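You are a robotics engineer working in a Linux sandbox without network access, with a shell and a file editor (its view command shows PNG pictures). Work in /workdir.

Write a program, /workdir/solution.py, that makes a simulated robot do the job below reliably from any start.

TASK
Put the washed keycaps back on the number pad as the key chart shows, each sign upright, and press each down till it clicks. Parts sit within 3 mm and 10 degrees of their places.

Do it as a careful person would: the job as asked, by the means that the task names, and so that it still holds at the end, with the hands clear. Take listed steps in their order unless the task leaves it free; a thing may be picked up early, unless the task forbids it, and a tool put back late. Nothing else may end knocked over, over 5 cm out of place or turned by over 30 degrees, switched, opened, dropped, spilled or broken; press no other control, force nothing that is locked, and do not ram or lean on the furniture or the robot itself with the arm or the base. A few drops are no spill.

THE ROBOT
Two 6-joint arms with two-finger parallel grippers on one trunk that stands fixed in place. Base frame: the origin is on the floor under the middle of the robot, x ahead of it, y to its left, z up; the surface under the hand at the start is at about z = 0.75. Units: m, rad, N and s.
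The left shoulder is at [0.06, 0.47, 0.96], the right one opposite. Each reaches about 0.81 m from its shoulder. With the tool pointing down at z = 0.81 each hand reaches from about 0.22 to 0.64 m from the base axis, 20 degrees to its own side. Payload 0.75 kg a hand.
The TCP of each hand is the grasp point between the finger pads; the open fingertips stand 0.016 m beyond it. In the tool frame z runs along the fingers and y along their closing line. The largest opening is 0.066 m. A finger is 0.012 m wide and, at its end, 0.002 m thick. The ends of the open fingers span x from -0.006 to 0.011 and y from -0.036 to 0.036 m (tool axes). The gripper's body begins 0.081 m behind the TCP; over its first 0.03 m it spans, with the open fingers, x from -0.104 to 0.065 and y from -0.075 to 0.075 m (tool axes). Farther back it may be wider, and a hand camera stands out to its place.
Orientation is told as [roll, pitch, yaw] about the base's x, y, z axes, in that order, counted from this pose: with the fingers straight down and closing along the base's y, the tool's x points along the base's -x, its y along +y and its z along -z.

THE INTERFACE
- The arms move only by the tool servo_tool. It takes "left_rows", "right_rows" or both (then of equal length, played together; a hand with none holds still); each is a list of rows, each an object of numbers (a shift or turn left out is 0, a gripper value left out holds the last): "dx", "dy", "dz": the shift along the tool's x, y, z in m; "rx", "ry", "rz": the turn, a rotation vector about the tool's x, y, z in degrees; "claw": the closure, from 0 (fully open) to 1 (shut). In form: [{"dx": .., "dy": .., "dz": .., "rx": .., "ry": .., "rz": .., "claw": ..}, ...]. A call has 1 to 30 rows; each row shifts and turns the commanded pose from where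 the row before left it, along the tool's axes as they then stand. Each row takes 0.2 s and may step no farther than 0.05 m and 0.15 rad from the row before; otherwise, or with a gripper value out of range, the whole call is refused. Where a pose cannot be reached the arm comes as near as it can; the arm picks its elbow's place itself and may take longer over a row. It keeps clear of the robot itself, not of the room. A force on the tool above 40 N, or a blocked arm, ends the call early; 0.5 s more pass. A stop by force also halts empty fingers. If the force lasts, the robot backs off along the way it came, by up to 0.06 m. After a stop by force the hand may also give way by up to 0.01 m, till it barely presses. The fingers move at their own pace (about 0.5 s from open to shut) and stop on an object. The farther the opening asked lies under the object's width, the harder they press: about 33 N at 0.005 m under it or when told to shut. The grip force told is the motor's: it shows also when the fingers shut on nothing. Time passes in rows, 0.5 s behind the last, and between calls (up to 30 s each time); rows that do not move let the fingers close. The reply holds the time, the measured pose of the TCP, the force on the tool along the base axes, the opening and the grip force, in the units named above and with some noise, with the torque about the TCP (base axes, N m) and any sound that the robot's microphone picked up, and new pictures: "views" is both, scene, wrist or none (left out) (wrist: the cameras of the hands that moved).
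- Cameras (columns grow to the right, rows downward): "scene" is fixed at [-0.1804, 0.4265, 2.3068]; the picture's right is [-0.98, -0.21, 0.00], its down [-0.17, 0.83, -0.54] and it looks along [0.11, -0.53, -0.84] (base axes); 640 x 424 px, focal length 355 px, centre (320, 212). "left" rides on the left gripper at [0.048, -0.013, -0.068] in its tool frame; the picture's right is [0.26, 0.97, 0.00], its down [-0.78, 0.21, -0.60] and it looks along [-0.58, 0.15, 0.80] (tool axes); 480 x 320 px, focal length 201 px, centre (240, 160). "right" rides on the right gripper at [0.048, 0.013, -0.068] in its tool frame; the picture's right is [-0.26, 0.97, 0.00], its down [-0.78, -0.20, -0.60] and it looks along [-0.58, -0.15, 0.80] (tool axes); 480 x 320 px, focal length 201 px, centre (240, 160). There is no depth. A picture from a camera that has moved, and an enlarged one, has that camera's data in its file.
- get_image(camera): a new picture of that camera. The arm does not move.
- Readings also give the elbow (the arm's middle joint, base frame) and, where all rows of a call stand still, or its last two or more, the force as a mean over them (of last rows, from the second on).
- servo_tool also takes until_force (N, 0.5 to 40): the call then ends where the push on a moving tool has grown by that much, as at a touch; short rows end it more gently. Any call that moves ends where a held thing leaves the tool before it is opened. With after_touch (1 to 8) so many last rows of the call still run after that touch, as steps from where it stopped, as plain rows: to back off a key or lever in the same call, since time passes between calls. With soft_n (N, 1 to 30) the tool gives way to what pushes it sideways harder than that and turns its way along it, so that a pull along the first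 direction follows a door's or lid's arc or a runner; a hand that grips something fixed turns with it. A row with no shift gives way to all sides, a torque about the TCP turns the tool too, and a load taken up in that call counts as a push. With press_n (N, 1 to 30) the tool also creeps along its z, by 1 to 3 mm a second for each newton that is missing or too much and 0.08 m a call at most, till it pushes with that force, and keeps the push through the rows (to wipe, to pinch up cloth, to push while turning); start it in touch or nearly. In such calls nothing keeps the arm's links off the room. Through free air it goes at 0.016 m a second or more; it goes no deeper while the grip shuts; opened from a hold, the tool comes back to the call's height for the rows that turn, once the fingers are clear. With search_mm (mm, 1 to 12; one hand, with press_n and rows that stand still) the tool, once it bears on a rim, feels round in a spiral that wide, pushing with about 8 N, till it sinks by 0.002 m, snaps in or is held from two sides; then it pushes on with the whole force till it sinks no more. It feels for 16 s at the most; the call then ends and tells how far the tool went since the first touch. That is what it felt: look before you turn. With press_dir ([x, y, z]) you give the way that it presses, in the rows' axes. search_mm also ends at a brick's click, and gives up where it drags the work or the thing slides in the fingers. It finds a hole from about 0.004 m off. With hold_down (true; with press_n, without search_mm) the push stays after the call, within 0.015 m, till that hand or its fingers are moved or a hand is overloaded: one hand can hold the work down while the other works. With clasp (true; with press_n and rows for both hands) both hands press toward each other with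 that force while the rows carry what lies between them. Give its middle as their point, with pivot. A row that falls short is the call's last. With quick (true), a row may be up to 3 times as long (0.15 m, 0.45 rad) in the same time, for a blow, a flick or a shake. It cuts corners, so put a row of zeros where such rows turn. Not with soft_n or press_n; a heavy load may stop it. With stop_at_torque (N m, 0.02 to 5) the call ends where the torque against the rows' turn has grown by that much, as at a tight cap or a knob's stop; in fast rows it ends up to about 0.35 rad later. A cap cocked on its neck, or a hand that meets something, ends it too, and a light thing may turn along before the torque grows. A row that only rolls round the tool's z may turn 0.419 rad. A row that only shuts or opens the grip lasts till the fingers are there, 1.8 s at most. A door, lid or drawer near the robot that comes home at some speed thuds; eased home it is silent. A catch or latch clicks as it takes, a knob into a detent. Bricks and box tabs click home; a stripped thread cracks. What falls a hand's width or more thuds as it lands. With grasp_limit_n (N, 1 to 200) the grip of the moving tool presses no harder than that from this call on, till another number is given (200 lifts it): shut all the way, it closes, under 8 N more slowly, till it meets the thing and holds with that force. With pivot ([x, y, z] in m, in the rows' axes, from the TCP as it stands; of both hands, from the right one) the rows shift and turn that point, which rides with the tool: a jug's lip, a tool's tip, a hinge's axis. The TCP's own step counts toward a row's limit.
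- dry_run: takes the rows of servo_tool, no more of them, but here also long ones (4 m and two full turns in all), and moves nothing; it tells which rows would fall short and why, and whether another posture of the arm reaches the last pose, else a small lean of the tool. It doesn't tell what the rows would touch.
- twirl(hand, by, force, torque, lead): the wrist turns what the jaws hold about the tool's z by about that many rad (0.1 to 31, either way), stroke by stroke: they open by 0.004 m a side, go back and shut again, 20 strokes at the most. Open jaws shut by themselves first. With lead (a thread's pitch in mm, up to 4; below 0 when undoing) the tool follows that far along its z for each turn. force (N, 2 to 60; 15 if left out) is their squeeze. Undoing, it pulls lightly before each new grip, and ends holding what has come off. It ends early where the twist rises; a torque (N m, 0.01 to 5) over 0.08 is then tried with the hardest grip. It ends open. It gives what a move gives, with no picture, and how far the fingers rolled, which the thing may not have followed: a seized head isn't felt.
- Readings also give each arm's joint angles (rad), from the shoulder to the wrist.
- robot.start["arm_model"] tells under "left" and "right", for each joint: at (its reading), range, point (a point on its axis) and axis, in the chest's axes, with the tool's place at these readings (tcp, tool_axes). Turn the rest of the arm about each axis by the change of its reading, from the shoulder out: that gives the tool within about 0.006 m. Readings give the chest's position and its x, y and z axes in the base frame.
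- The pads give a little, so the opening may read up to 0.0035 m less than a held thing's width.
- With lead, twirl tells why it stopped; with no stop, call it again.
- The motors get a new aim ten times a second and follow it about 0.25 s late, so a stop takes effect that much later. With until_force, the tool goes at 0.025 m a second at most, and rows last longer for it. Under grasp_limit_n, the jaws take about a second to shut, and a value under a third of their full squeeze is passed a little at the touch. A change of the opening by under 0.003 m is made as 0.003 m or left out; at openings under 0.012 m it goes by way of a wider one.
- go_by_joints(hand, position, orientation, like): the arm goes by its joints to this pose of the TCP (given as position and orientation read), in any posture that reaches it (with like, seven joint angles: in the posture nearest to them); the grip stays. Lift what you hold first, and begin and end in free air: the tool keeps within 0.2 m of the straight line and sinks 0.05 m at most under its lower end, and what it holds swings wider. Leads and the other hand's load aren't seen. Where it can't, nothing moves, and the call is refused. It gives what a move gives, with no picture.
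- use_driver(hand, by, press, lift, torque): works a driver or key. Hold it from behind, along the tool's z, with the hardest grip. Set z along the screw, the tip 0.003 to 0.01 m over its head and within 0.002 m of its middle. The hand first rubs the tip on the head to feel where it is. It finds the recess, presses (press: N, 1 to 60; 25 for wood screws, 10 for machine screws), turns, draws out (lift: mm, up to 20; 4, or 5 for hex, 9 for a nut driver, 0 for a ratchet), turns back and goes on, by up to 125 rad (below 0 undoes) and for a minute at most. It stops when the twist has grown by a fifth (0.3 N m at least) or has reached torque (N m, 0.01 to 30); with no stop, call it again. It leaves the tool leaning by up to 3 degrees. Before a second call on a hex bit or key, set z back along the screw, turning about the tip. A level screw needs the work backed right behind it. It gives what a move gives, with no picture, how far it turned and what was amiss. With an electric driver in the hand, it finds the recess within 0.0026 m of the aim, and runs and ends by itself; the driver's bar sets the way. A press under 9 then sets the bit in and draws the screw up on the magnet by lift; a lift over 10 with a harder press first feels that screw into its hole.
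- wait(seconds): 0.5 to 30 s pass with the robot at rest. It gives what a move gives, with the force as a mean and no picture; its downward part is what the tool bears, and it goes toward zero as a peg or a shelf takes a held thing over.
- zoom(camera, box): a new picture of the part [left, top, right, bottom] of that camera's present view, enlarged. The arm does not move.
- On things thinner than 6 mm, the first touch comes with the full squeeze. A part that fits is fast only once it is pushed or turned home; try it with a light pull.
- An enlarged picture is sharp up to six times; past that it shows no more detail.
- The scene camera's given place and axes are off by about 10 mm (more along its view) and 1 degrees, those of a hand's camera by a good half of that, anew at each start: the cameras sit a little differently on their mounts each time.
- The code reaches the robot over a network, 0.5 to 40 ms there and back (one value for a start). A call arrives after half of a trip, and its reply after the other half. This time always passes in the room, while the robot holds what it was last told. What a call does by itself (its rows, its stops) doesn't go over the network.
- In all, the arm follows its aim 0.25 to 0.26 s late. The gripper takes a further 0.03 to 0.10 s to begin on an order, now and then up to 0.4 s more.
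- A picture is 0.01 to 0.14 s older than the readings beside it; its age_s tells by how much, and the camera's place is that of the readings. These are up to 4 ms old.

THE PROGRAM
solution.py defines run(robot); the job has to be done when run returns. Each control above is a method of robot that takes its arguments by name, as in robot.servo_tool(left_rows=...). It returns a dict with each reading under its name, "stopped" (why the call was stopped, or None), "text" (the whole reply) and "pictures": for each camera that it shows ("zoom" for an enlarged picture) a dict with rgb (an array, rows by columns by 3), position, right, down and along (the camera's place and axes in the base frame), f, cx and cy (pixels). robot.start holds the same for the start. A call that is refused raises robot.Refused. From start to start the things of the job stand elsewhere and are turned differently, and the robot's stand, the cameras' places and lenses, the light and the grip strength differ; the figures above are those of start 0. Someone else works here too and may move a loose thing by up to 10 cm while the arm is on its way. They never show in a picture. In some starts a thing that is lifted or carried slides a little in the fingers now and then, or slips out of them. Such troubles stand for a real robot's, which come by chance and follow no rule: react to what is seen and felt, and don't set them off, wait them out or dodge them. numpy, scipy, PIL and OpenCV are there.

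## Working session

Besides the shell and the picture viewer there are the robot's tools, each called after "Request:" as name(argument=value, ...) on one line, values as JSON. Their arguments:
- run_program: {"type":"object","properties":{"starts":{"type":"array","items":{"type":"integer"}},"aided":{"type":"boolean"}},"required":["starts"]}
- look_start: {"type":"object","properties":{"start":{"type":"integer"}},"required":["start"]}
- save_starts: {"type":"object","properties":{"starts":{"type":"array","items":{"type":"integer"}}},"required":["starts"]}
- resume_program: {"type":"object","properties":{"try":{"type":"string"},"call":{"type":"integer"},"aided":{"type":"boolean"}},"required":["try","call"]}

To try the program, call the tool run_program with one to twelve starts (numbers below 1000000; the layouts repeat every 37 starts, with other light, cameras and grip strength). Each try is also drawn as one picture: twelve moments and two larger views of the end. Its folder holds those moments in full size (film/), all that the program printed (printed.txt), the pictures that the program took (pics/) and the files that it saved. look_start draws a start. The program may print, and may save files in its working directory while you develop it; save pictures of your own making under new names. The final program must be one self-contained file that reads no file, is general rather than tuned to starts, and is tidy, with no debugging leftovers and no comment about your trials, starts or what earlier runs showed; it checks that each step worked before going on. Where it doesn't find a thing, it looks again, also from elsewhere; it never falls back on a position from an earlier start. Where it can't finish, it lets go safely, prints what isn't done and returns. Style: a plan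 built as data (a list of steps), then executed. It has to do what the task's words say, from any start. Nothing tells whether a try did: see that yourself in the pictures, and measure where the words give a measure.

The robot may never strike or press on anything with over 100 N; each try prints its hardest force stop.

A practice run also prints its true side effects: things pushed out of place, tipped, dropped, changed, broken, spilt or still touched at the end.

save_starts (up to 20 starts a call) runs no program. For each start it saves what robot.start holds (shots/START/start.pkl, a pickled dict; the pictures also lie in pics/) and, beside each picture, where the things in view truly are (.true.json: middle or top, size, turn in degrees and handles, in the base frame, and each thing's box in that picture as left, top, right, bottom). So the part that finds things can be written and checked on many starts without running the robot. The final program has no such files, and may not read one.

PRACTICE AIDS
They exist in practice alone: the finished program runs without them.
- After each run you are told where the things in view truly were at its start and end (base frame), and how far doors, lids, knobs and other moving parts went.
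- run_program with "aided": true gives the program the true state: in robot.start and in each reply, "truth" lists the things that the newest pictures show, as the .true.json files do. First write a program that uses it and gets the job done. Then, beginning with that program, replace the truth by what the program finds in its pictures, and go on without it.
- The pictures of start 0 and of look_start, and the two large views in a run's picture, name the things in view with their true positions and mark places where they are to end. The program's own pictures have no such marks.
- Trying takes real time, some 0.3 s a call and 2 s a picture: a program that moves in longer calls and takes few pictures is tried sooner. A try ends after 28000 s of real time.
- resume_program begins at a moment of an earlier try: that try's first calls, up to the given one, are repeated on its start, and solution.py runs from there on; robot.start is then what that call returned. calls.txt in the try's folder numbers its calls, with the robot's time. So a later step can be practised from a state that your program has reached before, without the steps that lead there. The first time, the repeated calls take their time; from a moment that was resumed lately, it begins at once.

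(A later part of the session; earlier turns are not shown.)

```bash
cd /workdir && ls && wc -l src/*.py solution.py && cat dev/build.sh
```

```text
dev
pics
runs
shots
solution.py
src
start0
view
    51 src/p0_head.py
    48 src/p1_signs.py
   113 src/p2_geom.py
   424 src/p3_vision.py
   204 src/p4_arm.py
   217 src/p5_desk.py
   592 src/p6_job.py
  1710 solution.py
  3359 total
#!/bin/bash
cd /workdir; cat src/p*.py "$@" > solution.py
```

```bash
cd /workdir && cat src/p6_job.py
```

```text
# ---------------------------------------------------------------- the steps

CAP_TOP_Z = BOARD_Z + CAP_HEIGHT
# Where to look for the pad, and for the chart and the caps as seen from the pad (x ahead, y outward).
PAD_SEARCH = [(0.47, 0), (0.38, 0), (0.56, 0), (0.47, -0.15), (0.47, 0.15), (0.35, -0.25), (0.35, 0.25)]
CHART_SEARCH = [(0.26, 0.04), (0.26, -0.04), (0.26, 0.16), (0.26, -0.16), (0.18, 0), (0.34, 0)]
CAP_SEARCH = [(-0.15, 0.25), (0.05, 0.25), (-0.17, 0.38), (-0.17, 0.1), (0.03, 0.38), (0.03, 0.1), (-0.26, 0.28),
              (0.15, 0.36), (0.1, 0), (-0.06, 0.5)]
MOST_SETBACKS = 5


class Job:
    """The steps of the job. Each checks its result and raises a Setback if that is not as it should be."""

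    def __init__(self, robot):
        self.arms = {side: Arm(robot, side) for side in ("right", "left")}
        self.busy = self.arms["right"]  # the arm that has moved last
        self.desk = Desk()
        self.worker, self.workplace = None, None  # the side that seats the caps, and where the pad lies for that
        self.blue = np.zeros((0, 2), np.float32)
        self.unread = []  # where something was seen that may be a cap
        self.setbacks = collections.Counter()
        self.attempt = None  # the arm, the cap and the grip of the last pick
        self.checked = False

    def use(self, side):
        for arm in self.arms.values():
            if arm.side != side:
                arm.park()
        self.busy = self.arms[side]
        return self.busy

    def nearer_side(self, point):
        return min(SHOULDER, key=lambda side: length(point - SHOULDER[side]))

    def view(self, side, point, distance, swing=0.0, least_slope=15 * DEG):
        arm = self.use(side)
        arm.travel(arm.view_of(point, distance, swing, least_slope), FULL_OPENING)
        return arm.look()

    # ------------------------------------------------------------ finding things

    def sight_bare_pad(self, side, places):
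        """The first sight (arm, picture, pose) of the whole pad when looking at these places."""
        arm = self.arms[side]
        for point in places:
            for swing in (0, -0.4):
                picture = self.view(side, point, 0.33, swing)
                arm.learn_mount(picture)
                pad, marks = find_bare_pad(picture), stem_marks(picture)
                if pad is not None:
                    return arm, picture, pad
                if len(marks) < 4:
                    break
                point = np.median(picture.at_height(marks, PAD_Z), axis=0)
        raise Setback("the number pad is not in sight")

    def get_bearings(self):
        """Find the pad, and learn from it how the arms and cameras truly stand."""
        places, sights = [np.array([x, y, PAD_Z]) for x, y in PAD_SEARCH], []
        for side, arm in self.arms.items():
            sights.append(self.sight_bare_pad(side, places))
            places.insert(0, np.array([*sights[-1][2][:2, 3], PAD_Z]))
            for distance, swing, slope in ((0.26, 0, 15), (0.26, -0.6, 15), (0.25, 0.4, 35)):
                picture = self.view(side, places[0], distance, swing, slope * DEG)
                arm.learn_mount(picture)
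                pad = find_bare_pad(picture)
                if pad is not None:
                    sights.append((arm, picture, pad))
            if not arm.shifts:
                raise Setback(f"the {side} camera does not show its fingertips")
        self.desk.pad = self.desk.home = learn_bias(sights)
        if self.desk.pad is None:
            raise Setback("the views of the number pad disagree")

    def study_chart(self):
        desk = self.desk
        for (ahead, outward), side in itertools.product(CHART_SEARCH, self.arms):
            arm = self.arms[side]
            point = desk.home[:3, 3] + (ahead, -outward * arm.inward, 0.09)
            for swing in (-0.3, -0.5):
                picture = self.view(side, point, 0.45, swing, 60 * DEG)
                cells = chart_cells(picture)
                if len(cells) < 4:
                    break
                ray = picture.rays(np.vstack(cells)[:, 0].mean(axis=0))
                point = picture.pose[:3, 3] + ray / length(ray) * length(point - picture.pose[:3, 3])
                chart = read_chart(picture) or read_chart(arm.look(point, 1.7))
                if chart:
                    desk.chart, desk.chart_face = chart
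                    return
        raise Setback("the key chart cannot be read")

    def before_chart(self, points):
        return carry(inverse(self.desk.chart_face), points)[..., 2] > 0

    def note_board(self, picture):
        points = board_points(picture)
        points = np.vstack([self.blue, points[self.before_chart(points), :2]]).astype(np.float32)
        if len(points) > 2:
            self.blue = cv2.convexHull(points)[:, 0]
            (x, y), size, angle = cv2.minAreaRect(self.blue)
            self.desk.board = level(x, y, BOARD_Z, angle * DEG), np.array(size) / 2

    def scan(self, point, swing=0.0):
        """Look at a part of the desk and read the caps there that are not where they were last seen."""
        desk, side = self.desk, self.nearer_side(point)
        picture = self.view(side, point, 0.28, swing)
        if self.workplace is None:
            self.note_board(picture)
        if desk.board is None:
            return
        board = carry(desk.board[0], box_corners(desk.board[1], 0, 0))[:4, :2]
        close_ups = []
        for mark in cap_marks(picture, np.array([*point[:2], CAP_TOP_Z - 5 * MM]), board):
            pixel = picture.project(mark)
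            known = [(pose, sign) for sign, pose in desk.caps.items()]
            known += [(seat_of(desk.pad, cell), sign) for cell, sign in desk.seated.items()]
            if (not self.before_chart(mark) or picture.pixel_size(mark) > 2.2 * MM
                    or any(outside(picture.at_height(pixel, pose[2, 3] - 5 * MM), pose, half_size(sign)) < 6 * MM
                           for pose, sign in known)):
                continue
            on_pad = outside(mark, *body_of(desk.pad)) < 0
            mark = picture.at_height(pixel, CAP_TOP_Z + 25 * MM * on_pad)
            inland = outside(mark, *desk.board) < -25 * MM
            seen_in, reading = picture, inland and read_sign(picture, frame(mark), 22 * MM, 0.94)
            if not reading:
                around = mark + box_corners((30 * MM, 30 * MM), 0, 0)
                seen_in = next((earlier for earlier in close_ups if earlier.shows(around).all()), None)
                if seen_in is None:
                    seen_in = self.arms[side].look(mark, float(np.clip(picture.pixel_size(mark) / (0.4 * MM), 2, 6)))
                    close_ups.append(seen_in)
                reading = read_cap(seen_in, mark, 22 * MM)
            if reading and reading[0] not in desk.seated.values() and abs(reading[1][2, 3] - mark[2]) < 35 * MM:
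                sign, pose = reading
                desk.caps[sign] = settled(frame(seen_in.at_height(seen_in.project(pose[:3, 3]), mark[2]), pose[:3, :3]))
            elif not on_pad:
                self.unread.append(mark)

    def missing(self):
        desk = self.desk
        return [sign for sign in desk.chart if sign not in desk.caps and sign not in desk.seated.values()]

    def lookouts(self):
        """Where and from which side to look for caps: at likely places, and closer at whatever could not be read."""
        desk, swing, visited = self.desk, (0, -0.5, 0.5)[self.setbacks.total() % 3], []
        self.unread.clear()
        for index in range(0, len(CAP_SEARCH), 2):
            for arm, (ahead, outward) in itertools.product(reversed(self.arms.values()), CAP_SEARCH[index:index + 2]):
                yield np.array([*desk.home[:2, 3] + (ahead, -outward * arm.inward), CAP_TOP_Z]), swing
            for mark in sorted(self.unread, key=lambda mark: outside(mark, *desk.board)):
                known = visited + [cap[:3, 3] for cap in desk.caps.values()]
                if outside(mark, *desk.board) < 20 * MM * (1 + index) and all(length(mark - at) > 40 * MM for at in known):
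                    visited.append(mark)
                    yield from ((mark, swing + more) for more in (0.5, -0.5))

    def survey(self):
        """Look over the desk till all loose caps are found; the first four looks also show the board."""
        for count, (point, swing) in enumerate(self.lookouts()):
            if not self.missing() and (count >= 4 or self.workplace is not None):
                break
            self.scan(point, swing)
        if self.desk.board is None:
            raise Setback("the board is not in sight")

    def find_pad(self):
        """Find the pad anew, by its stems or by the sign of a seated cap."""
        desk = self.desk
        places = [desk.pad[:3, 3]] + [np.array([x, y, PAD_Z]) for x, y in PAD_SEARCH]
        if not desk.seated:
            desk.pad = flat(self.sight_bare_pad(self.nearer_side(places[0]), places)[2])
            return
        for point, swing in itertools.product(places, (0, -0.6)):
            side = self.nearer_side(point)
            picture = self.view(side, point, 0.26, swing)
            for guess in self.likely_pads(side, picture, point):
                pad, cells = fit_pad(picture, flat(guess), desk.seated)
                if len(cells) >= 9 and cells & set(desk.seated):
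                    desk.pad = flat(pad)
                    return
        raise Setback("the number pad is not in sight")

    def likely_pads(self, side, picture, point):
        """Poses that the pad may have: its last one, and those that fit the stems or the signs around a point."""
        desk = self.desk
        yield from (pad for pad in (desk.pad, find_bare_pad(picture)) if pad is not None)
        around = point[:2] + box_corners((0.2, 0.2), 0, 0)[:4, :2]
        marks = cap_marks(picture, np.array([*point[:2], PAD_Z + SEATED_TOP]), around)
        for mark in sorted(marks, key=lambda mark: length(mark - point))[:10]:
            reading = read_sign(self.arms[side].look(mark, 3), frame(mark), 22 * MM)
            if reading and reading[0] in desk.seated.values():
                yield level(*reading[1][:2, 3], mark[2], yaw_of(reading[1])) @ inverse(
                    seat_of(np.eye(4), desk.chart.index(reading[0])))

    def see_pad(self, arm, slack):
        """Refine the pad's pose, which should be right within the slack, from where the hand is.

        Tells whether the picture bore it out; a small correction needs less to be seen than a large one.
        """
        desk, rough = self.desk, slack > 5 * MM
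        pad, cells = fit_pad(arm.look(), flat(desk.pad) if rough else desk.pad, desk.seated, shift_slack=slack)
        if len(cells) < (3 if rough else 1) or length((pad - desk.pad)[:2, 3]) > slack + 4 * MM:
            return False
        desk.pad = pad
        return True

    def hover(self, arm, over, opening=None):
        """Bring the hand over a place on the pad, and as high as it takes to see the pad from there."""
        for height in (40 * MM, 65 * MM, 100 * MM):
            arm.travel(over(height), opening)
            if self.see_pad(arm, 12 * MM):
                return
        raise Setback("the number pad is not where it was")

    def see_held(self, arm):
        """Check that the cap is still in the hand, and measure how it sits there."""
        sign = arm.holds
        if arm.opening < CAP_HEIGHT - 4 * MM:
            arm.holds = None
            raise Setback(f"cap {sign} has slipped out of the hand")
        picture = arm.look(carry(arm.pose, arm.held[:3, 3]), 2.5)
        for lean in (0, 15, -15, 30, -30):
            swing = frame((0, 0, FINGERTIP - 4 * MM), about_y(lean * DEG)) @ frame((0, 0, 4 * MM - FINGERTIP))
            cap = fit_cap(picture, sign, arm.pose @ swing @ arm.held, 10 * MM, 6 * DEG)
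            if cap is not None:
                arm.held = inverse(arm.pose) @ cap
                return
        raise Setback(f"cap {sign} cannot be made out in the hand")

    # ------------------------------------------------------------ moving caps

    def descend(self, arm, goal):
        """Lower the open fingers around something, and make up for a stop too high or too low."""
        if length((arm.pose - goal)[:2, 3]) > 3 * MM:
            arm.move(raised(goal, 14 * MM), stride=6 * MM)
        arm.move(goal, stride=6 * MM)
        if abs(arm.pose[2, 3] - goal[2, 3]) > 2.5 * MM:
            arm.move(goal, stride=6 * MM, touching=True)
        if arm.pose[2, 3] - goal[2, 3] > 5 * MM:
            raise Setback("the fingers have met something on their way down")

    def pick(self, arm, sign, grip):
        desk, opening = self.desk, opening_for(sign, grip, PICK_PLAY)
        self.attempt = arm.side, sign, grip.tobytes()
        arm.travel(raised(flat(desk.caps[sign]) @ grip, 50 * MM), opening)
        point = desk.caps.pop(sign)[:3, 3]
        reading = read_cap(arm.look(point, 2.5), point, 25 * MM)
        if reading and reading[0] not in desk.seated.values():
            desk.caps[reading[0]] = reading[1]
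        if sign not in desk.caps or desk.grip_cost(arm.side, sign, grip) == math.inf:
            raise Setback(f"cap {sign} is not where it was")
        arm.move(raised(flat(desk.caps[sign]) @ grip, 17 * MM), stride=0.012)
        cap = fit_cap(arm.look(desk.caps[sign][:3, 3], 2.5), sign, desk.caps.pop(sign), 8 * MM)
        if cap is None:
            raise Setback(f"cap {sign} is not where it was")
        self.descend(arm, flat(cap) @ grip)
        arm.grip(0)
        if abs(arm.opening - width_in(sign, grip)) > 4 * MM:
            raise Setback(f"the fingers have missed cap {sign}")
        arm.holds, arm.hold, arm.held = sign, grip, inverse(grip)
        arm.rise()

    def put(self, arm, spot):
        """Set the held cap down at a pose, let go and rise."""
        sign, goal = arm.holds, spot @ arm.hold
        corners = carry(goal @ arm.held, box_corners(half_size(sign), -CAP_HEIGHT, 0))
        goal = frame((*(spot[:3, 3] - corners.mean(axis=0))[:2], BOARD_Z - corners[:, 2].min())) @ goal
        arm.move(raised(goal, 12 * MM), stride=0.012)
        arm.move(raised(goal, -2 * MM), stride=5 * MM, touching=True)
        if arm.pose[2, 3] - goal[2, 3] > 10 * MM:
            self.desk.strays.append(spot[:3, 3])
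            raise Setback(f"the place for cap {sign} is not free")
        arm.release(opening_for(sign, arm.hold, 6 * MM))
        cap = fit_cap(arm.look(spot[:3, 3], 2.5), sign, spot, 15 * MM)
        if cap is None:
            raise Setback(f"cap {sign} is not where it was set down")
        self.desk.caps[sign] = flat(cap)

    def carry_to(self, arm, spot):
        goal = spot @ arm.hold
        arm.travel(raised(goal, TRAVEL_Z - goal[2, 3]))

    def shift(self, sign):
        """Move a cap off the pad's way and toward the arm that seats it."""
        desk = self.desk
        way = desk.way_to_put(sign, desk.caps[sign], desk.ways_to_grip(sign), self.worker, self.workplace)
        if way is None:
            raise Setback(f"cap {sign} cannot be reached")
        side, grip, spot = way
        arm = self.use(side)
        self.pick(arm, sign, grip)
        self.carry_to(arm, spot)
        self.see_held(arm)
        self.put(arm, spot)

    def fetch(self, sign):
        """Bring a cap to where the worker can take it straight to its stem."""
        desk = self.desk
        if sign not in desk.caps:
            self.survey()
        for _ in range(4):
            if sign not in desk.caps:
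                raise Setback(f"cap {sign} is not in sight")
            if desk.seating_grip(self.worker, sign) is not None:
                return
            self.shift(sign)
        raise Setback(f"cap {sign} cannot be brought within reach")

    # ------------------------------------------------------------ seating caps

    def thread(self, arm, cell):
        """Lower the held cap onto its stem; tells whether the stem has entered it."""
        def over(height):
            return seat_of(self.desk.pad, cell) @ frame(UP * height) @ inverse(arm.held)

        def offset(slack):
            self.see_pad(arm, slack)
            return (inverse(seat_of(self.desk.pad, cell)) @ arm.pose @ arm.held)[:3, 3]

        self.hover(arm, over)
        self.see_held(arm)
        aside, depth = abs(arm.held[0, 3]), FINGERTIP - arm.held[2, 3]
        if arm.held[2, 2] > -math.cos(12 * DEG) or aside > 7 * MM or depth < 3 * MM:
            raise Setback(f"cap {arm.holds} sits askew in the hand")
        arm.move(over(20 * MM), stride=8 * MM)
        self.see_held(arm)
        offset(3 * MM)
        for _ in range(3):
            arm.move(over(10 * MM), stride=6 * MM)
            if length(offset(2 * MM)[:2]) < 2.2 * MM:
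                break
        arm.move(over(-0.5 * MM), stride=3 * MM, touching=True)
        left = offset(2 * MM)
        return length(left[:2]) < 3.2 * MM and left[2] < 6 * MM

    def push_home(self, arm):
        """Push harder by steps till a click is heard."""
        for force in (7, 6, 6, 6):
            if arm.last_sound == "click" or arm.load > 28:
                break
            arm.push(force)

    def seat(self, sign):
        desk, arm = self.desk, self.use(self.worker)
        cell = desk.chart.index(sign)
        self.pick(arm, sign, desk.seating_grip(self.worker, sign))
        arm.heard.clear()
        self.checked = False
        if not any(self.thread(arm, cell) for _ in range(3)):
            raise Setback(f"cap {sign} does not go onto its stem")
        self.push_home(arm)
        desk.seated[cell] = sign
        arm.release(CAP_WIDTH + 2 * PAD_PLAY)
        if arm.last_sound == "click":
            desk.clicked.add(cell)
        else:
            self.press(cell)

    def take_hold(self, arm, cell, grip):
        """Grip a bare stem, or the cap on it as that stands."""
        desk, twist = self.desk, 0.0
        sign = desk.seated.get(cell)

        def over(height):
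            return flat(desk.top_of(desk.pad, cell)) @ level(0, 0, height, twist) @ grip

        self.hover(arm, over, opening_for(sign, grip, PAD_PLAY))
        if sign and cell not in desk.clicked:
            seat = seat_of(desk.pad, cell)
            reading = read_cap(arm.look(seat[:3, 3], 3), seat[:3, 3], 8 * MM)
            if not reading or reading[0] != sign:
                raise Setback(f"cap {desk.seated.pop(cell)} is not on its stem")
            twist = wrap(yaw_of(reading[1]) - yaw_of(seat))
        arm.move(over(14 * MM), stride=0.01)
        self.see_pad(arm, 3 * MM)
        self.descend(arm, over(0))
        arm.heard.clear()
        arm.grip(0)
        self.checked = False

    def set_straight(self, arm, cell, grip):
        """Turn the gripped cap upright on its stem and push it home."""
        self.see_pad(arm, 3 * MM)
        arm.move(flat(seat_of(self.desk.pad, cell)) @ grip, stride=3 * MM, touching=True)
        self.push_home(arm)

    def press(self, cell):
        """Press a cap that is on its stem but has not been heard to click, or does not look right."""
        desk = self.desk
        cost, side, grip = desk.way_to_press(cell)
        if cost == math.inf:
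            raise Setback(f"cap {desk.seated[cell]} cannot be reached")
        arm = self.use(side)
        self.take_hold(arm, cell, grip)
        self.set_straight(arm, cell, grip)
        arm.release(CAP_WIDTH + 2 * PAD_PLAY)
        self.see_pad(arm, 12 * MM)
        if arm.last_sound == "pop" or not desk.sits_right(arm.look(seat_of(desk.pad, cell)[:3, 3], 3), cell):
            raise Setback(f"cap {desk.seated[cell]} does not stay down")
        desk.clicked.add(cell)

    # ------------------------------------------------------------ moving the pad

    def choose_workplace(self):
        places = {side: self.desk.workplace(side) for side in SHOULDER if self.worker in (None, side)}
        self.worker = min(places, key=lambda side: places[side][0])
        self.workplace = places[self.worker][1]

    def clear_way(self):
        """Move the caps that lie between the pad and its workplace."""
        desk = self.desk
        for _ in range(3):
            while desk.in_the_way(self.workplace):
                self.shift(desk.in_the_way(self.workplace)[0])
            self.scan(np.array([*self.workplace[:2, 3], CAP_TOP_Z]))
            if not desk.in_the_way(self.workplace):
                return
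        raise Setback("the pad's way is not clear")

    def slide(self, goal):
        """Slide the pad over the board, holding it by a stem or by a seated cap."""
        desk = self.desk
        if is_near(desk.pad, goal, 10 * MM, 5 * DEG):
            return
        cost, side, cell, grip = desk.handle(goal)
        if cost == math.inf:
            if is_near(desk.pad, goal, 50 * MM, 30 * DEG):
                raise Setback("the number pad cannot be reached")
            self.slide(between(desk.pad, goal, 0.5))
            return self.slide(goal)
        arm = self.use(side)
        self.take_hold(arm, cell, grip)
        self.drag(arm, cell, grip, goal)
        arm.release(opening_for(desk.seated.get(cell), grip, PAD_PLAY))
        if arm.last_sound == "pop":
            desk.clicked.discard(cell)
        self.hover(arm, functools.partial(raised, raised(arm.pose, -40 * MM)))

    def drag(self, arm, cell, grip, goal):
        """Lead the gripped pad to a pose in short legs. A bare stem gives too little hold to turn the pad."""
        desk, start = self.desk, arm.pose
        way, outward = (goal - desk.pad)[:2, 3], wrist_of(arm.side, start)[:2]
        spin = wrap(yaw_of(goal) - yaw_of(desk.pad)) * (cell in desk.seated)
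        legs = math.ceil(max(length(way) / (45 * MM), abs(spin) / (6 * DEG), 1))
        # The soft arm trails its load, and rises when it pulls toward its shoulder.
        heading = way / max(length(way), MM)
        lead = np.array([*(5 * MM * heading), 5 * MM * min(heading @ outward / length(outward), 0)])
        for leg in range(legs):
            pad, hand = flat(desk.pad), arm.pose
            onward = level(*between(pad, goal, 1 / (legs - leg))[:3, 3], yaw_of(pad) + spin / legs)
            x, y, _ = carry(onward @ inverse(pad), hand[:3, 3])
            arm.move(frame((x, y, start[2, 3]) + lead, about_z(spin * (leg + 1) / legs) @ start[:3, :3]),
                     stride=8 * MM, touching=True)
            desk.pad = arm.pose @ inverse(hand) @ desk.pad
            in_sight = self.see_pad(arm, 12 * MM)
            if arm.opening < 3 * MM:
                raise Setback("the fingers have lost the pad")
            if arm.last_sound == "pop" and cell in desk.seated:
                if not in_sight:
                    arm.holds, arm.hold, arm.held = desk.seated.pop(cell), grip, inverse(grip)
                    desk.clicked.discard(cell)
                    raise Setback(f"cap {arm.holds} has come off its stem")
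                self.set_straight(arm, cell, grip)

    def fetch_pad(self):
        """Slide the pad to its workplace, which is chosen anew if the pad has turned on the way."""
        self.slide(self.workplace)
        if not is_near(self.desk.pad, self.workplace, 20 * MM, 5 * DEG):
            self.choose_workplace()
        if not self.pad_at(self.workplace):
            raise Setback("the number pad has not come to its workplace")

    def return_pad(self):
        self.slide(self.desk.home)
        if not self.pad_at(self.desk.home):
            raise Setback("the number pad has not come back to its place")

    def pad_at(self, place):
        return is_near(self.desk.pad, place, 20 * MM, 10 * DEG)

    # ------------------------------------------------------------ the whole

    def check(self):
        """Look at the seated caps; one that does not sit right has to be pressed or seated again."""
        desk = self.desk
        doubtful = set() if self.checked else set(desk.seated)
        for swing in (0, -0.6, 0.5):
            if not doubtful:
                break
            point = carry(desk.pad, STEMS[list(doubtful)].mean(axis=0))
            arm = self.use(self.nearer_side(point))
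            arm.travel(arm.view_of(point, 0.25, swing), FULL_OPENING)
            if not self.see_pad(arm, 20 * MM):
                raise Setback("the number pad is not where it was")
            for cell in (cell for cell in sorted(doubtful) if cell in doubtful):
                picture = arm.look(seat_of(desk.pad, cell)[:3, 3], 3)
                doubtful -= {other for other in doubtful if desk.sits_right(picture, other)}
        desk.clicked -= doubtful
        if doubtful:
            raise Setback(f"these caps do not look right: {' '.join(desk.seated[cell] for cell in doubtful)}")
        self.checked = True

    def worth_trying(self, subject):
        return self.setbacks[subject] < MOST_SETBACKS and (subject == "home" or self.setbacks.total() < 8 * MOST_SETBACKS)

    def plan(self):
        """The steps that are left, each as its subject, its action and the action's arguments."""
        desk = self.desk
        if self.workplace is None:
            steps = ([("bearings", self.get_bearings)] * (desk.home is None)
                     + [("chart", self.study_chart)] * (desk.chart is None)
                     + [("board", self.survey), ("board", self.choose_workplace)])
            return steps if self.worth_trying(steps[0][0]) else []
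        loose = [sign for sign in desk.chart if sign not in desk.seated.values() and self.worth_trying(sign)]
        loose.sort(key=lambda sign: (sign not in desk.caps, self.setbacks[sign] > 1,
                                     length(desk.caps.get(sign, desk.pad)[:3, 3] - SHOULDER[self.worker])))
        unpressed = [cell for cell, sign in desk.seated.items() if cell not in desk.clicked and self.worth_trying(sign)]
        steps = [(desk.seated[cell], self.press, cell) for cell in unpressed]
        steps += [(sign, action, sign) for sign in loose for action in (self.fetch, self.seat)]
        if (loose or any(desk.way_to_press(cell)[0] > 12 for cell in unpressed)) and not self.pad_at(self.workplace):
            steps = [("way", self.clear_way), ("way", self.fetch_pad)] + steps
        away = steps or not self.pad_at(desk.home)
        if steps or not self.checked:
            steps = steps + [("check", self.check)]
        if away and self.worth_trying("home"):
            steps = steps + [("home", self.return_pad), ("check", self.check)]
        return [step for step in steps if self.worth_trying(step[0])]

    def let_go(self):
        """Set down what the hands hold on a free place, and lift them clear."""
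        for arm in self.arms.values():
            if arm.holds and arm.opening > CAP_HEIGHT - 4 * MM:
                arm.rise()
                arm.regain_aim()
                way = self.desk.way_to_put(arm.holds, arm.pose @ arm.held, [(0, arm.side, arm.hold)],
                                           self.worker, self.workplace)
                if way is None:
                    raise Setback(f"there is no free place for cap {arm.holds}")
                self.carry_to(arm, way[2])
                self.put(arm, way[2])
            elif arm.pose[2, 3] < TRAVEL_Z - 10 * MM:
                arm.release(min(max(arm.opening, CAP_WIDTH) + 2 * PAD_PLAY * (arm.opening < CAP_WIDTH + MM), FULL_OPENING))
            arm.holds = None
            arm.regain_aim()

    def recovery(self, subject):
        """The steps after a setback: free the hands, and look again at the pad and at where it happened."""
        self.setbacks[subject] += 1
        self.desk.failed[self.attempt] += 1
        steps = [self.let_go] * 3
        if self.desk.home is not None:
            steps += [self.find_pad]
        if self.workplace is not None:
            steps += [functools.partial(self.scan, np.array([*self.busy.pose[:2, 3], CAP_TOP_Z]))]
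        return [("recovery", step) for step in steps]

    def undone(self):
        desk = self.desk
        if desk.chart is None:
            return ["no cap is on the pad, as the pad or the key chart was not made out"]
        faults = [f"cap {sign} is not pressed home" if cell in desk.seated else f"cap {sign} is not on its stem"
                  for cell, sign in enumerate(desk.chart) if cell not in desk.clicked]
        return faults + ["the pad is not back in its place"] * (not is_near(desk.pad, desk.home, 40 * MM, 25 * DEG))


def is_near(pose, goal, distance, angle):
    return length((pose - goal)[:2, 3]) < distance and abs(wrap(yaw_of(pose) - yaw_of(goal))) < angle


def execute(job, steps, robot):
    """Carry out steps; gives the subject of the one that failed, or None."""
    for subject, action, *arguments in steps:
        try:
            action(*arguments)
        except (Setback, robot.Refused) as setback:
            print(f"Setback: {setback}.")
            return subject
    return None


def run(robot):
    job = Job(robot)
    while steps := job.plan():
        subject = execute(job, steps, robot)
        for step in job.recovery(subject) if subject else ():
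            execute(job, [step], robot)
    for step in [("hands", job.let_go)] + [("hands", arm.park) for arm in job.arms.values()]:
        execute(job, [step], robot)
    faults = job.undone()
    print("Not done: " + "; ".join(faults) + "." if faults else "All caps are on their stems and pressed home.")
```

```bash
cd /workdir && cat src/p0_head.py src/p2_geom.py src/p4_arm.py
```

```text
"""Put the washed keycaps back on the number pad as the key chart shows."""
import collections
import functools
import itertools
import math
import re

import cv2
import numpy as np
from scipy.optimize import least_squares
from scipy.spatial.transform import Rotation

MM = 0.001
DEG = math.pi / 180
UP = np.array([0.0, 0.0, 1.0])

# The arms: shoulders, link lengths and the hand's tool frame when it points straight down.
SHOULDER = {"left": np.array([0.06, 0.47, 0.96]), "right": np.array([0.06, -0.47, 0.96])}
UPPER_ARM, ELBOW_BEND = math.hypot(0.05955, 0.3), math.atan2(0.05955, 0.3)
FOREARM, HAND = 0.3, 0.1998
TOOL_DOWN = np.diag([-1.0, 1.0, -1.0])
FINGERTIP = 16 * MM
FULL_OPENING = 66 * MM
EASY_STRETCH, FULL_STRETCH = 0.56, 0.59  # from the shoulder to the wrist
TRAVEL_Z = 0.838
GRIP_DEPTH = 8 * MM  # of the fingertips below the top of what they grip
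PICK_PLAY, PAD_PLAY = 8 * MM, 4 * MM  # between an open finger and a loose cap, or a seated one
HAND_CORNERS = MM * np.array([*itertools.product((-104, 65), (-35, 35), (-81, -111)),
                              *itertools.product((-35, 35), (-75, 75), (-81, -111)),
                              *itertools.product((-26, 26), (-59, 59), [-45]),
                              *itertools.product((-6, 11), (-24, 24), [16])])
STAND_EDGE, STAND_TOP, COLUMN_RADIUS = 0.177, 0.85, 0.11  # the slab and the columns that carry the arms
STIFFNESS = np.array([265.0, 227.0])  # of the shoulder and the elbow, in N m per rad
# Friction leaves each joint this far off its aim after it has turned up, and after it has turned down.
# That holds with the wrist 0.4 m out from the shoulder, and grows by so much for each metre more.
LAG = np.array([[-2, -12, -7, 0, -4, -4], [2, 24, 8, 2, 4, 3]]) / 1000
LAG_GROWTH = np.array([[0, 31, -25, 0, 22, 0], [12, 89, -25, 0, 24, 0]]) / 1000

# The things. A cap's frame lies in the middle of its top, with y toward the top of its sign.
# The pad's frame lies in the middle of its stems, with y toward the top row.
BOARD_Z = 0.756
CAP_WIDTH, CAP_HEIGHT, ROUNDING, PITCH = 22 * MM, 16 * MM, 1.6 * MM, 33 * MM
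PAD_Z = BOARD_Z + 20.8 * MM
STEM_TOP, SEATED_TOP = 4.2 * MM, 13 * MM
PAD_MIDDLE, PAD_HALF = np.array([0, 8 * MM, 0]), np.array([75 * MM, 98 * MM])
CELLS = [(column, row) for row in range(4) for column in range(3)] + [(3, 0), (3, 1.5), (3, 3.5), (0.5, 4), (2, 4)]
STEMS = np.array([[(column - 1.5) * PITCH, (2 - row) * PITCH, 0.0] for column, row in CELLS])
LONG_CAPS = {"0": (1, 0), "+": (0, 1), "ENT": (0, 1)}

CHART_PITCH, CHART_SIGN_SCALE = 50 * MM, 1.36
CHART_EDGES = (-0.31, 0.13)  # of the sheet, from the middle of its keys

# ---------------------------------------------------------------- geometry

def frame(position=(0, 0, 0), rotation=None):
    pose = np.eye(4)
    pose[:3, 3] = position
    if rotation is not None:
        pose[:3, :3] = rotation
    return pose


def turn(vector):
    return Rotation.from_rotvec(np.array(vector, float)).as_matrix()


def turn_of(rotation):
    return Rotation.from_matrix(rotation).as_rotvec()


def about_y(angle):
    c, s = math.cos(angle), math.sin(angle)
    return np.array([[c, 0, s], [0, 1, 0], [-s, 0, c]])


def about_z(angle):
    c, s = math.cos(angle), math.sin(angle)
    return np.array([[c, -s, 0], [s, c, 0], [0, 0, 1]])


def nudge(step):
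    return frame(step[:3], turn(step[3:]))


def step_of(pose):
    return np.concatenate([pose[:3, 3], turn_of(pose[:3, :3])])


def inverse(pose):
    return frame(-pose[:3, :3].T @ pose[:3, 3], pose[:3, :3].T)


def carry(pose, points):
    """Points of a pose's frame in the outer frame; a stack of poses gives a stack of such points."""
    moved = np.asarray(points) @ np.swapaxes(pose[..., :3, :3], -1, -2)
    return moved + (pose[:3, 3] if pose.ndim == 2 else pose[:, None, :3, 3])


def level(x, y, z, yaw):
    return frame((x, y, z), about_z(yaw))


def yaw_of(pose):
    return math.atan2(pose[1, 0] - pose[0, 1], pose[0, 0] + pose[1, 1])


def flat(pose):
    return level(*pose[:3, 3], yaw_of(pose))


def is_tipped(pose):
    return abs(pose[2, 2]) < math.cos(9 * DEG)


def wrap(angle):
    return (angle + math.pi) % (2 * math.pi) - math.pi


def raised(pose, height):
    return frame(UP * height) @ pose


def length(vector):
    return float(np.linalg.norm(vector))


def tool_pose(side, joints):
    """The TCP's pose at these joint angles (waist and rolls counted as on the right arm)."""
    waist = about_z(joints[0])
    forearm = waist @ about_y(joints[1] + joints[2])
    tool = forearm @ about_z(joints[3]) @ about_y(joints[4]) @ about_z(joints[5])
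    elbow = SHOULDER[side] + (waist @ about_y(joints[1] + ELBOW_BEND))[:, 2] * UPPER_ARM
    return frame(elbow + forearm[:, 2] * FOREARM + tool[:, 2] * HAND, tool)


def wrist_of(side, pose):
    """The wrist as seen from the shoulder with the TCP at this pose, or at each pose of a stack."""
    return pose[..., :3, 3] - HAND * pose[..., :3, 2] - SHOULDER[side]


def stretch(side, pose):
    return np.linalg.norm(wrist_of(side, pose), axis=-1)


def joints_for(side, pose):
    """The elbow-up joint angles for a pose of the TCP; the arm points at a pose that is out of reach."""
    x, y, z = wrist_of(side, pose).T
    span = np.clip(stretch(side, pose), 0.05, UPPER_ARM + FOREARM - 1e-6)
    waist, slope = np.arctan2(y, x), np.arctan2(np.hypot(x, y), z)
    upper = slope - np.arccos((UPPER_ARM ** 2 + span ** 2 - FOREARM ** 2) / (2 * UPPER_ARM * span))
    lower = slope + np.arccos((FOREARM ** 2 + span ** 2 - UPPER_ARM ** 2) / (2 * FOREARM * span))
    hand = Rotation.from_euler("yz", np.transpose([lower, waist])).inv().as_matrix() @ pose[..., :3, :3]
    return np.array([waist, upper - ELBOW_BEND, lower - upper + ELBOW_BEND, np.arctan2(hand[..., 1, 2], hand[..., 0, 2]),
                     np.arccos(np.clip(hand[..., 2, 2], -1, 1)), np.arctan2(hand[..., 2, 1], -hand[..., 2, 0])])


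def half_size(sign):
    return (CAP_WIDTH + PITCH * np.array(LONG_CAPS.get(sign, (0, 0)))) / 2


def box_corners(half, low, high):
    return np.array([[a * half[0], b * half[1], z] for z in (low, high)
                     for a, b in ((-1, -1), (1, -1), (1, 1), (-1, 1))])


# ---------------------------------------------------------------- an arm

class Setback(Exception):
    """A step did not work out."""


class Arm:
    """One arm with its hand camera. Poses are where the hand truly is, as far as the camera has shown it."""

    def __init__(self, robot, side):
        self.robot, self.side = robot, side
        self.inward = 1 if side == "right" else -1  # the sense of y toward the other arm
        self.bias = np.zeros(6)  # the true joint angles less the read ones
        self.lag = LAG.copy()
        self.heard = []
        self.holds, self.hold, self.held = None, None, None  # a cap's sign, the grip on it and its pose in the hand
        self.take(robot.start)
        self.aim, self.adrift = self.read_pose, False
        self.drawn_mount = inverse(self.read_pose) @ self.camera_pose(robot.start["pictures"][side])
        self.mount, self.shifts = self.drawn_mount, []

    @staticmethod
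    def camera_pose(data):
        axes = np.array([data["right"], data["down"], data["along"]]).T
        return frame(data["position"], Rotation.from_matrix(axes).as_matrix())

    def take(self, reply):
        self.reply = reply
        rotation = Rotation.from_euler("xyz", reply[f"{self.side}_orientation"]).as_matrix() @ TOOL_DOWN
        self.read_pose = frame(reply[f"{self.side}_position"], rotation)
        self.read_joints = joints_for(self.side, self.read_pose)
        self.opening = reply[f"{self.side}_gripper_width"]
        self.load = reply[f"{self.side}_ft_force"][2]
        self.heard += re.findall(r"click|pop", str(reply.get("heard", "")).replace("snap", "click"))

    @property
    def pose(self):
        return tool_pose(self.side, self.read_joints + self.bias)

    @property
    def last_sound(self):
        return self.heard[-1] if self.heard else None

    def lag_at(self, pose):
        return self.lag + LAG_GROWTH * (length(wrist_of(self.side, pose)[:2]) - 0.4)

    def picture_from(self, data):
        self.read_pose = self.camera_pose(data) @ inverse(self.drawn_mount)
        self.read_joints = joints_for(self.side, self.read_pose)
        picture = Picture(data, self.pose @ self.mount)
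        picture.joints = self.read_joints
        return picture

    def look(self, point=None, zoom=1):
        """A new picture: the whole view, or the part around a point, enlarged."""
        if point is None:
            return self.picture_from(self.robot.get_image(camera=self.side)["pictures"][self.side])
        whole = Picture(self.robot.start["pictures"][self.side], self.pose @ self.mount)
        half = np.round(whole.size / zoom / 2)
        middle = np.clip(np.round(whole.project(point)), half, whole.size - half)
        box = [int(edge) for edge in (*(middle - half), *(middle + half))]
        return self.picture_from(self.robot.zoom(camera=self.side, box=box)["pictures"]["zoom"])

    def view_of(self, point, distance, swing=0.0, least_slope=15 * DEG):
        """A pose within easy reach from which the camera sees the point just ahead of the fingertips."""
        away, eye = point - SHOULDER[self.side], self.mount[:3, 3]
        sight = np.array([16 * MM, 0, FINGERTIP]) - eye
        for slope in np.arange(least_slope, 76 * DEG, 5 * DEG):
            rotation = (about_z(math.atan2(away[1], away[0]) + swing * self.inward) @ TOOL_DOWN
                        @ about_y(math.atan2(-sight[0], sight[2]) - slope))
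            pose = frame(point - rotation @ (eye + sight * distance / length(sight)), rotation)
            if stretch(self.side, pose) < EASY_STRETCH - 0.02:
                break
        return pose

    def servo(self, rows):
        self.take(self.robot.servo_tool(**{f"{self.side}_rows": rows}))
        if self.reply["stopped"] or "short by" in self.reply["text"]:
            self.aim, self.adrift = self.read_pose, True
            raise Setback(f"the {self.side} arm did not get through ({self.reply['stopped'] or 'out of reach'})")

    def play(self, aims, opening=None):
        """Lead the motors' aim through these joint angles."""
        rows, poses, pose = [], [], self.aim
        for joints in aims:
            goal = tool_pose(self.side, joints)
            shift, spin = goal[:3, 3] - pose[:3, 3], turn_of(pose[:3, :3].T @ goal[:3, :3])
            count = max(1, math.ceil(length(shift) / 0.048), math.ceil(length(spin) / 0.145))
            for _ in range(count):
                step = np.concatenate([pose[:3, :3].T @ shift, spin]) / count
                values = (*step[:3], *np.degrees(step[3:]))
                rows.append(dict(zip(("dx", "dy", "dz", "rx", "ry", "rz"), map(float, values))))
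                pose = pose @ nudge(step)
                poses.append(pose)
        if opening is not None:
            rows[0]["claw"] = float(1 - opening / FULL_OPENING)
        for first in range(0, len(rows), 30):
            self.aim = poses[first:first + 30][-1]
            self.servo(rows[first:first + 30])

    def move(self, goal, stride=0.03, opening=None, touching=False):
        """Move straight to a pose, aiming each joint beyond its place by what friction will hold it back."""
        start, first = self.pose, self.read_joints
        last = joints_for(self.side, goal) - self.bias
        count = max(1, math.ceil(length(goal[:3, 3] - start[:3, 3]) / stride),
                    math.ceil(np.abs(last - first).max() / 0.12))
        slack = first - joints_for(self.side, self.aim)
        lag, way, anchor, aims = self.lag_at(goal), np.zeros(6), first, []
        for share in np.arange(1, count + 1) / count:
            joints = first + share * (last - first)
            straight = frame(start[:3, 3] + share * (goal[:3, 3] - start[:3, 3]),
                             tool_pose(self.side, joints + self.bias)[:3, :3])
            if stretch(self.side, straight) < 0.6:
                joints = joints + wrap(joints_for(self.side, straight) - self.bias - joints)
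            turning = np.abs(joints - anchor) > 0.0012
            way = np.where(turning, np.sign(joints - anchor), way)
            anchor = np.where(turning, joints, anchor)
            slack = np.where(way > 0, lag[0], np.where(way < 0, lag[1], slack))
            aims += [joints - slack] if aims else [first - slack, joints - slack]
        self.play(aims + aims[-1:], opening)
        found = np.clip(self.read_joints - aims[-1], -0.06, 0.06)
        for row, sense in enumerate((1, -1)):
            turned = (way == sense) & (sense * (self.read_joints - first) > 0.004) & (not touching)
            self.lag[row] += 0.2 * turned * (found - lag[row])

    def rise(self):
        if self.pose[2, 3] < TRAVEL_Z - 10 * MM:
            self.move(raised(self.pose, TRAVEL_Z - self.pose[2, 3]), stride=0.015)

    def travel(self, goal, opening=None):
        """Go to a pose by a way that passes over everything on the board."""
        self.rise()
        if goal[2, 3] < TRAVEL_Z - 10 * MM:
            self.move(raised(goal, TRAVEL_Z - goal[2, 3]), opening=opening)
        self.move(goal, opening=opening)

    def park(self):
        place = frame((0.3, -0.37 * self.inward, 0.94), TOOL_DOWN)
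        if length(self.pose[:3, 3] - place[:3, 3]) > 0.04:
            self.travel(place)

    def push(self, force):
        """Add to the push straight down, by the torque of the shoulder and the elbow alone."""
        joints = joints_for(self.side, self.aim)
        reach = length((self.read_pose[:3, 3] - SHOULDER[self.side])[:2])
        levers = np.array([reach, reach - UPPER_ARM * math.sin(self.read_joints[1] + ELBOW_BEND)])
        step = np.array([0, *(force * levers / STIFFNESS), 0, 0, 0])
        self.play([joints + step / 2, joints + step])

    def relax(self):
        """Stay in place without pushing or pulling."""
        self.play([self.read_joints - self.lag_at(self.pose).mean(axis=0)])

    def grip(self, opening):
        self.servo([{"claw": float(1 - opening / FULL_OPENING)}])

    def release(self, opening):
        self.relax()
        self.grip(opening)
        self.holds = None
        self.rise()

    def regain_aim(self):
        """In free air, give the motors a known aim again after a move that was cut short."""
        if self.adrift:
            goal = raised(self.read_pose, 10 * MM)
            self.take(self.robot.go_by_joints(hand=self.side, position=goal[:3, 3].tolist(),
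                                              orientation=self.reply[f"{self.side}_orientation"]))
            self.aim, self.adrift = goal, False

    def learn_mount(self, picture):
        """Set the camera's place on the hand from where its pictures show the open fingertips."""
        picture.pose = self.drawn_mount
        shift = fingertip_shift(picture, self.opening)
        if shift is not None:
            self.shifts.append(shift)
            self.mount = frame(-np.median(self.shifts, axis=0)) @ self.drawn_mount
        picture.pose = self.pose @ self.mount


def learn_bias(sights):
    """Set the joints' bias so that all sights (arm, picture, pad) show one pad, level on the board.

    Gives the pad's pose, or None if the sights don't agree.
    """
    arms = list(dict.fromkeys(arm for arm, _, _ in sights))
    x, y, _ = sights[0][2][:3, 3]
    slack = np.array([2 * MM, 2 * MM, MM, 0.3 * DEG, 0.3 * DEG, 0.5 * DEG])

    def errors(values):
        biases = dict(zip(arms, values[3:].reshape(-1, 6)))
        pad = level(values[0], values[1], PAD_Z, values[2])
        gaps = [inverse(pad) @ tool_pose(arm.side, picture.joints + biases[arm]) @ arm.mount
                @ inverse(picture.pose) @ seen for arm, picture, seen in sights]
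        return np.concatenate([values[3:] / (2 * DEG)] + [step_of(gap) / slack for gap in gaps])

    first = np.concatenate([(x, y, yaw_of(sights[0][2]))] + [arm.bias for arm in arms])
    values = least_squares(errors, first, loss="soft_l1", f_scale=2, x_scale=0.01).x
    if np.abs(errors(values)).max() > 6:
        return None
    for arm, bias in zip(arms, values[3:].reshape(-1, 6)):
        arm.bias = bias
    return level(values[0], values[1], PAD_Z, values[2])
```

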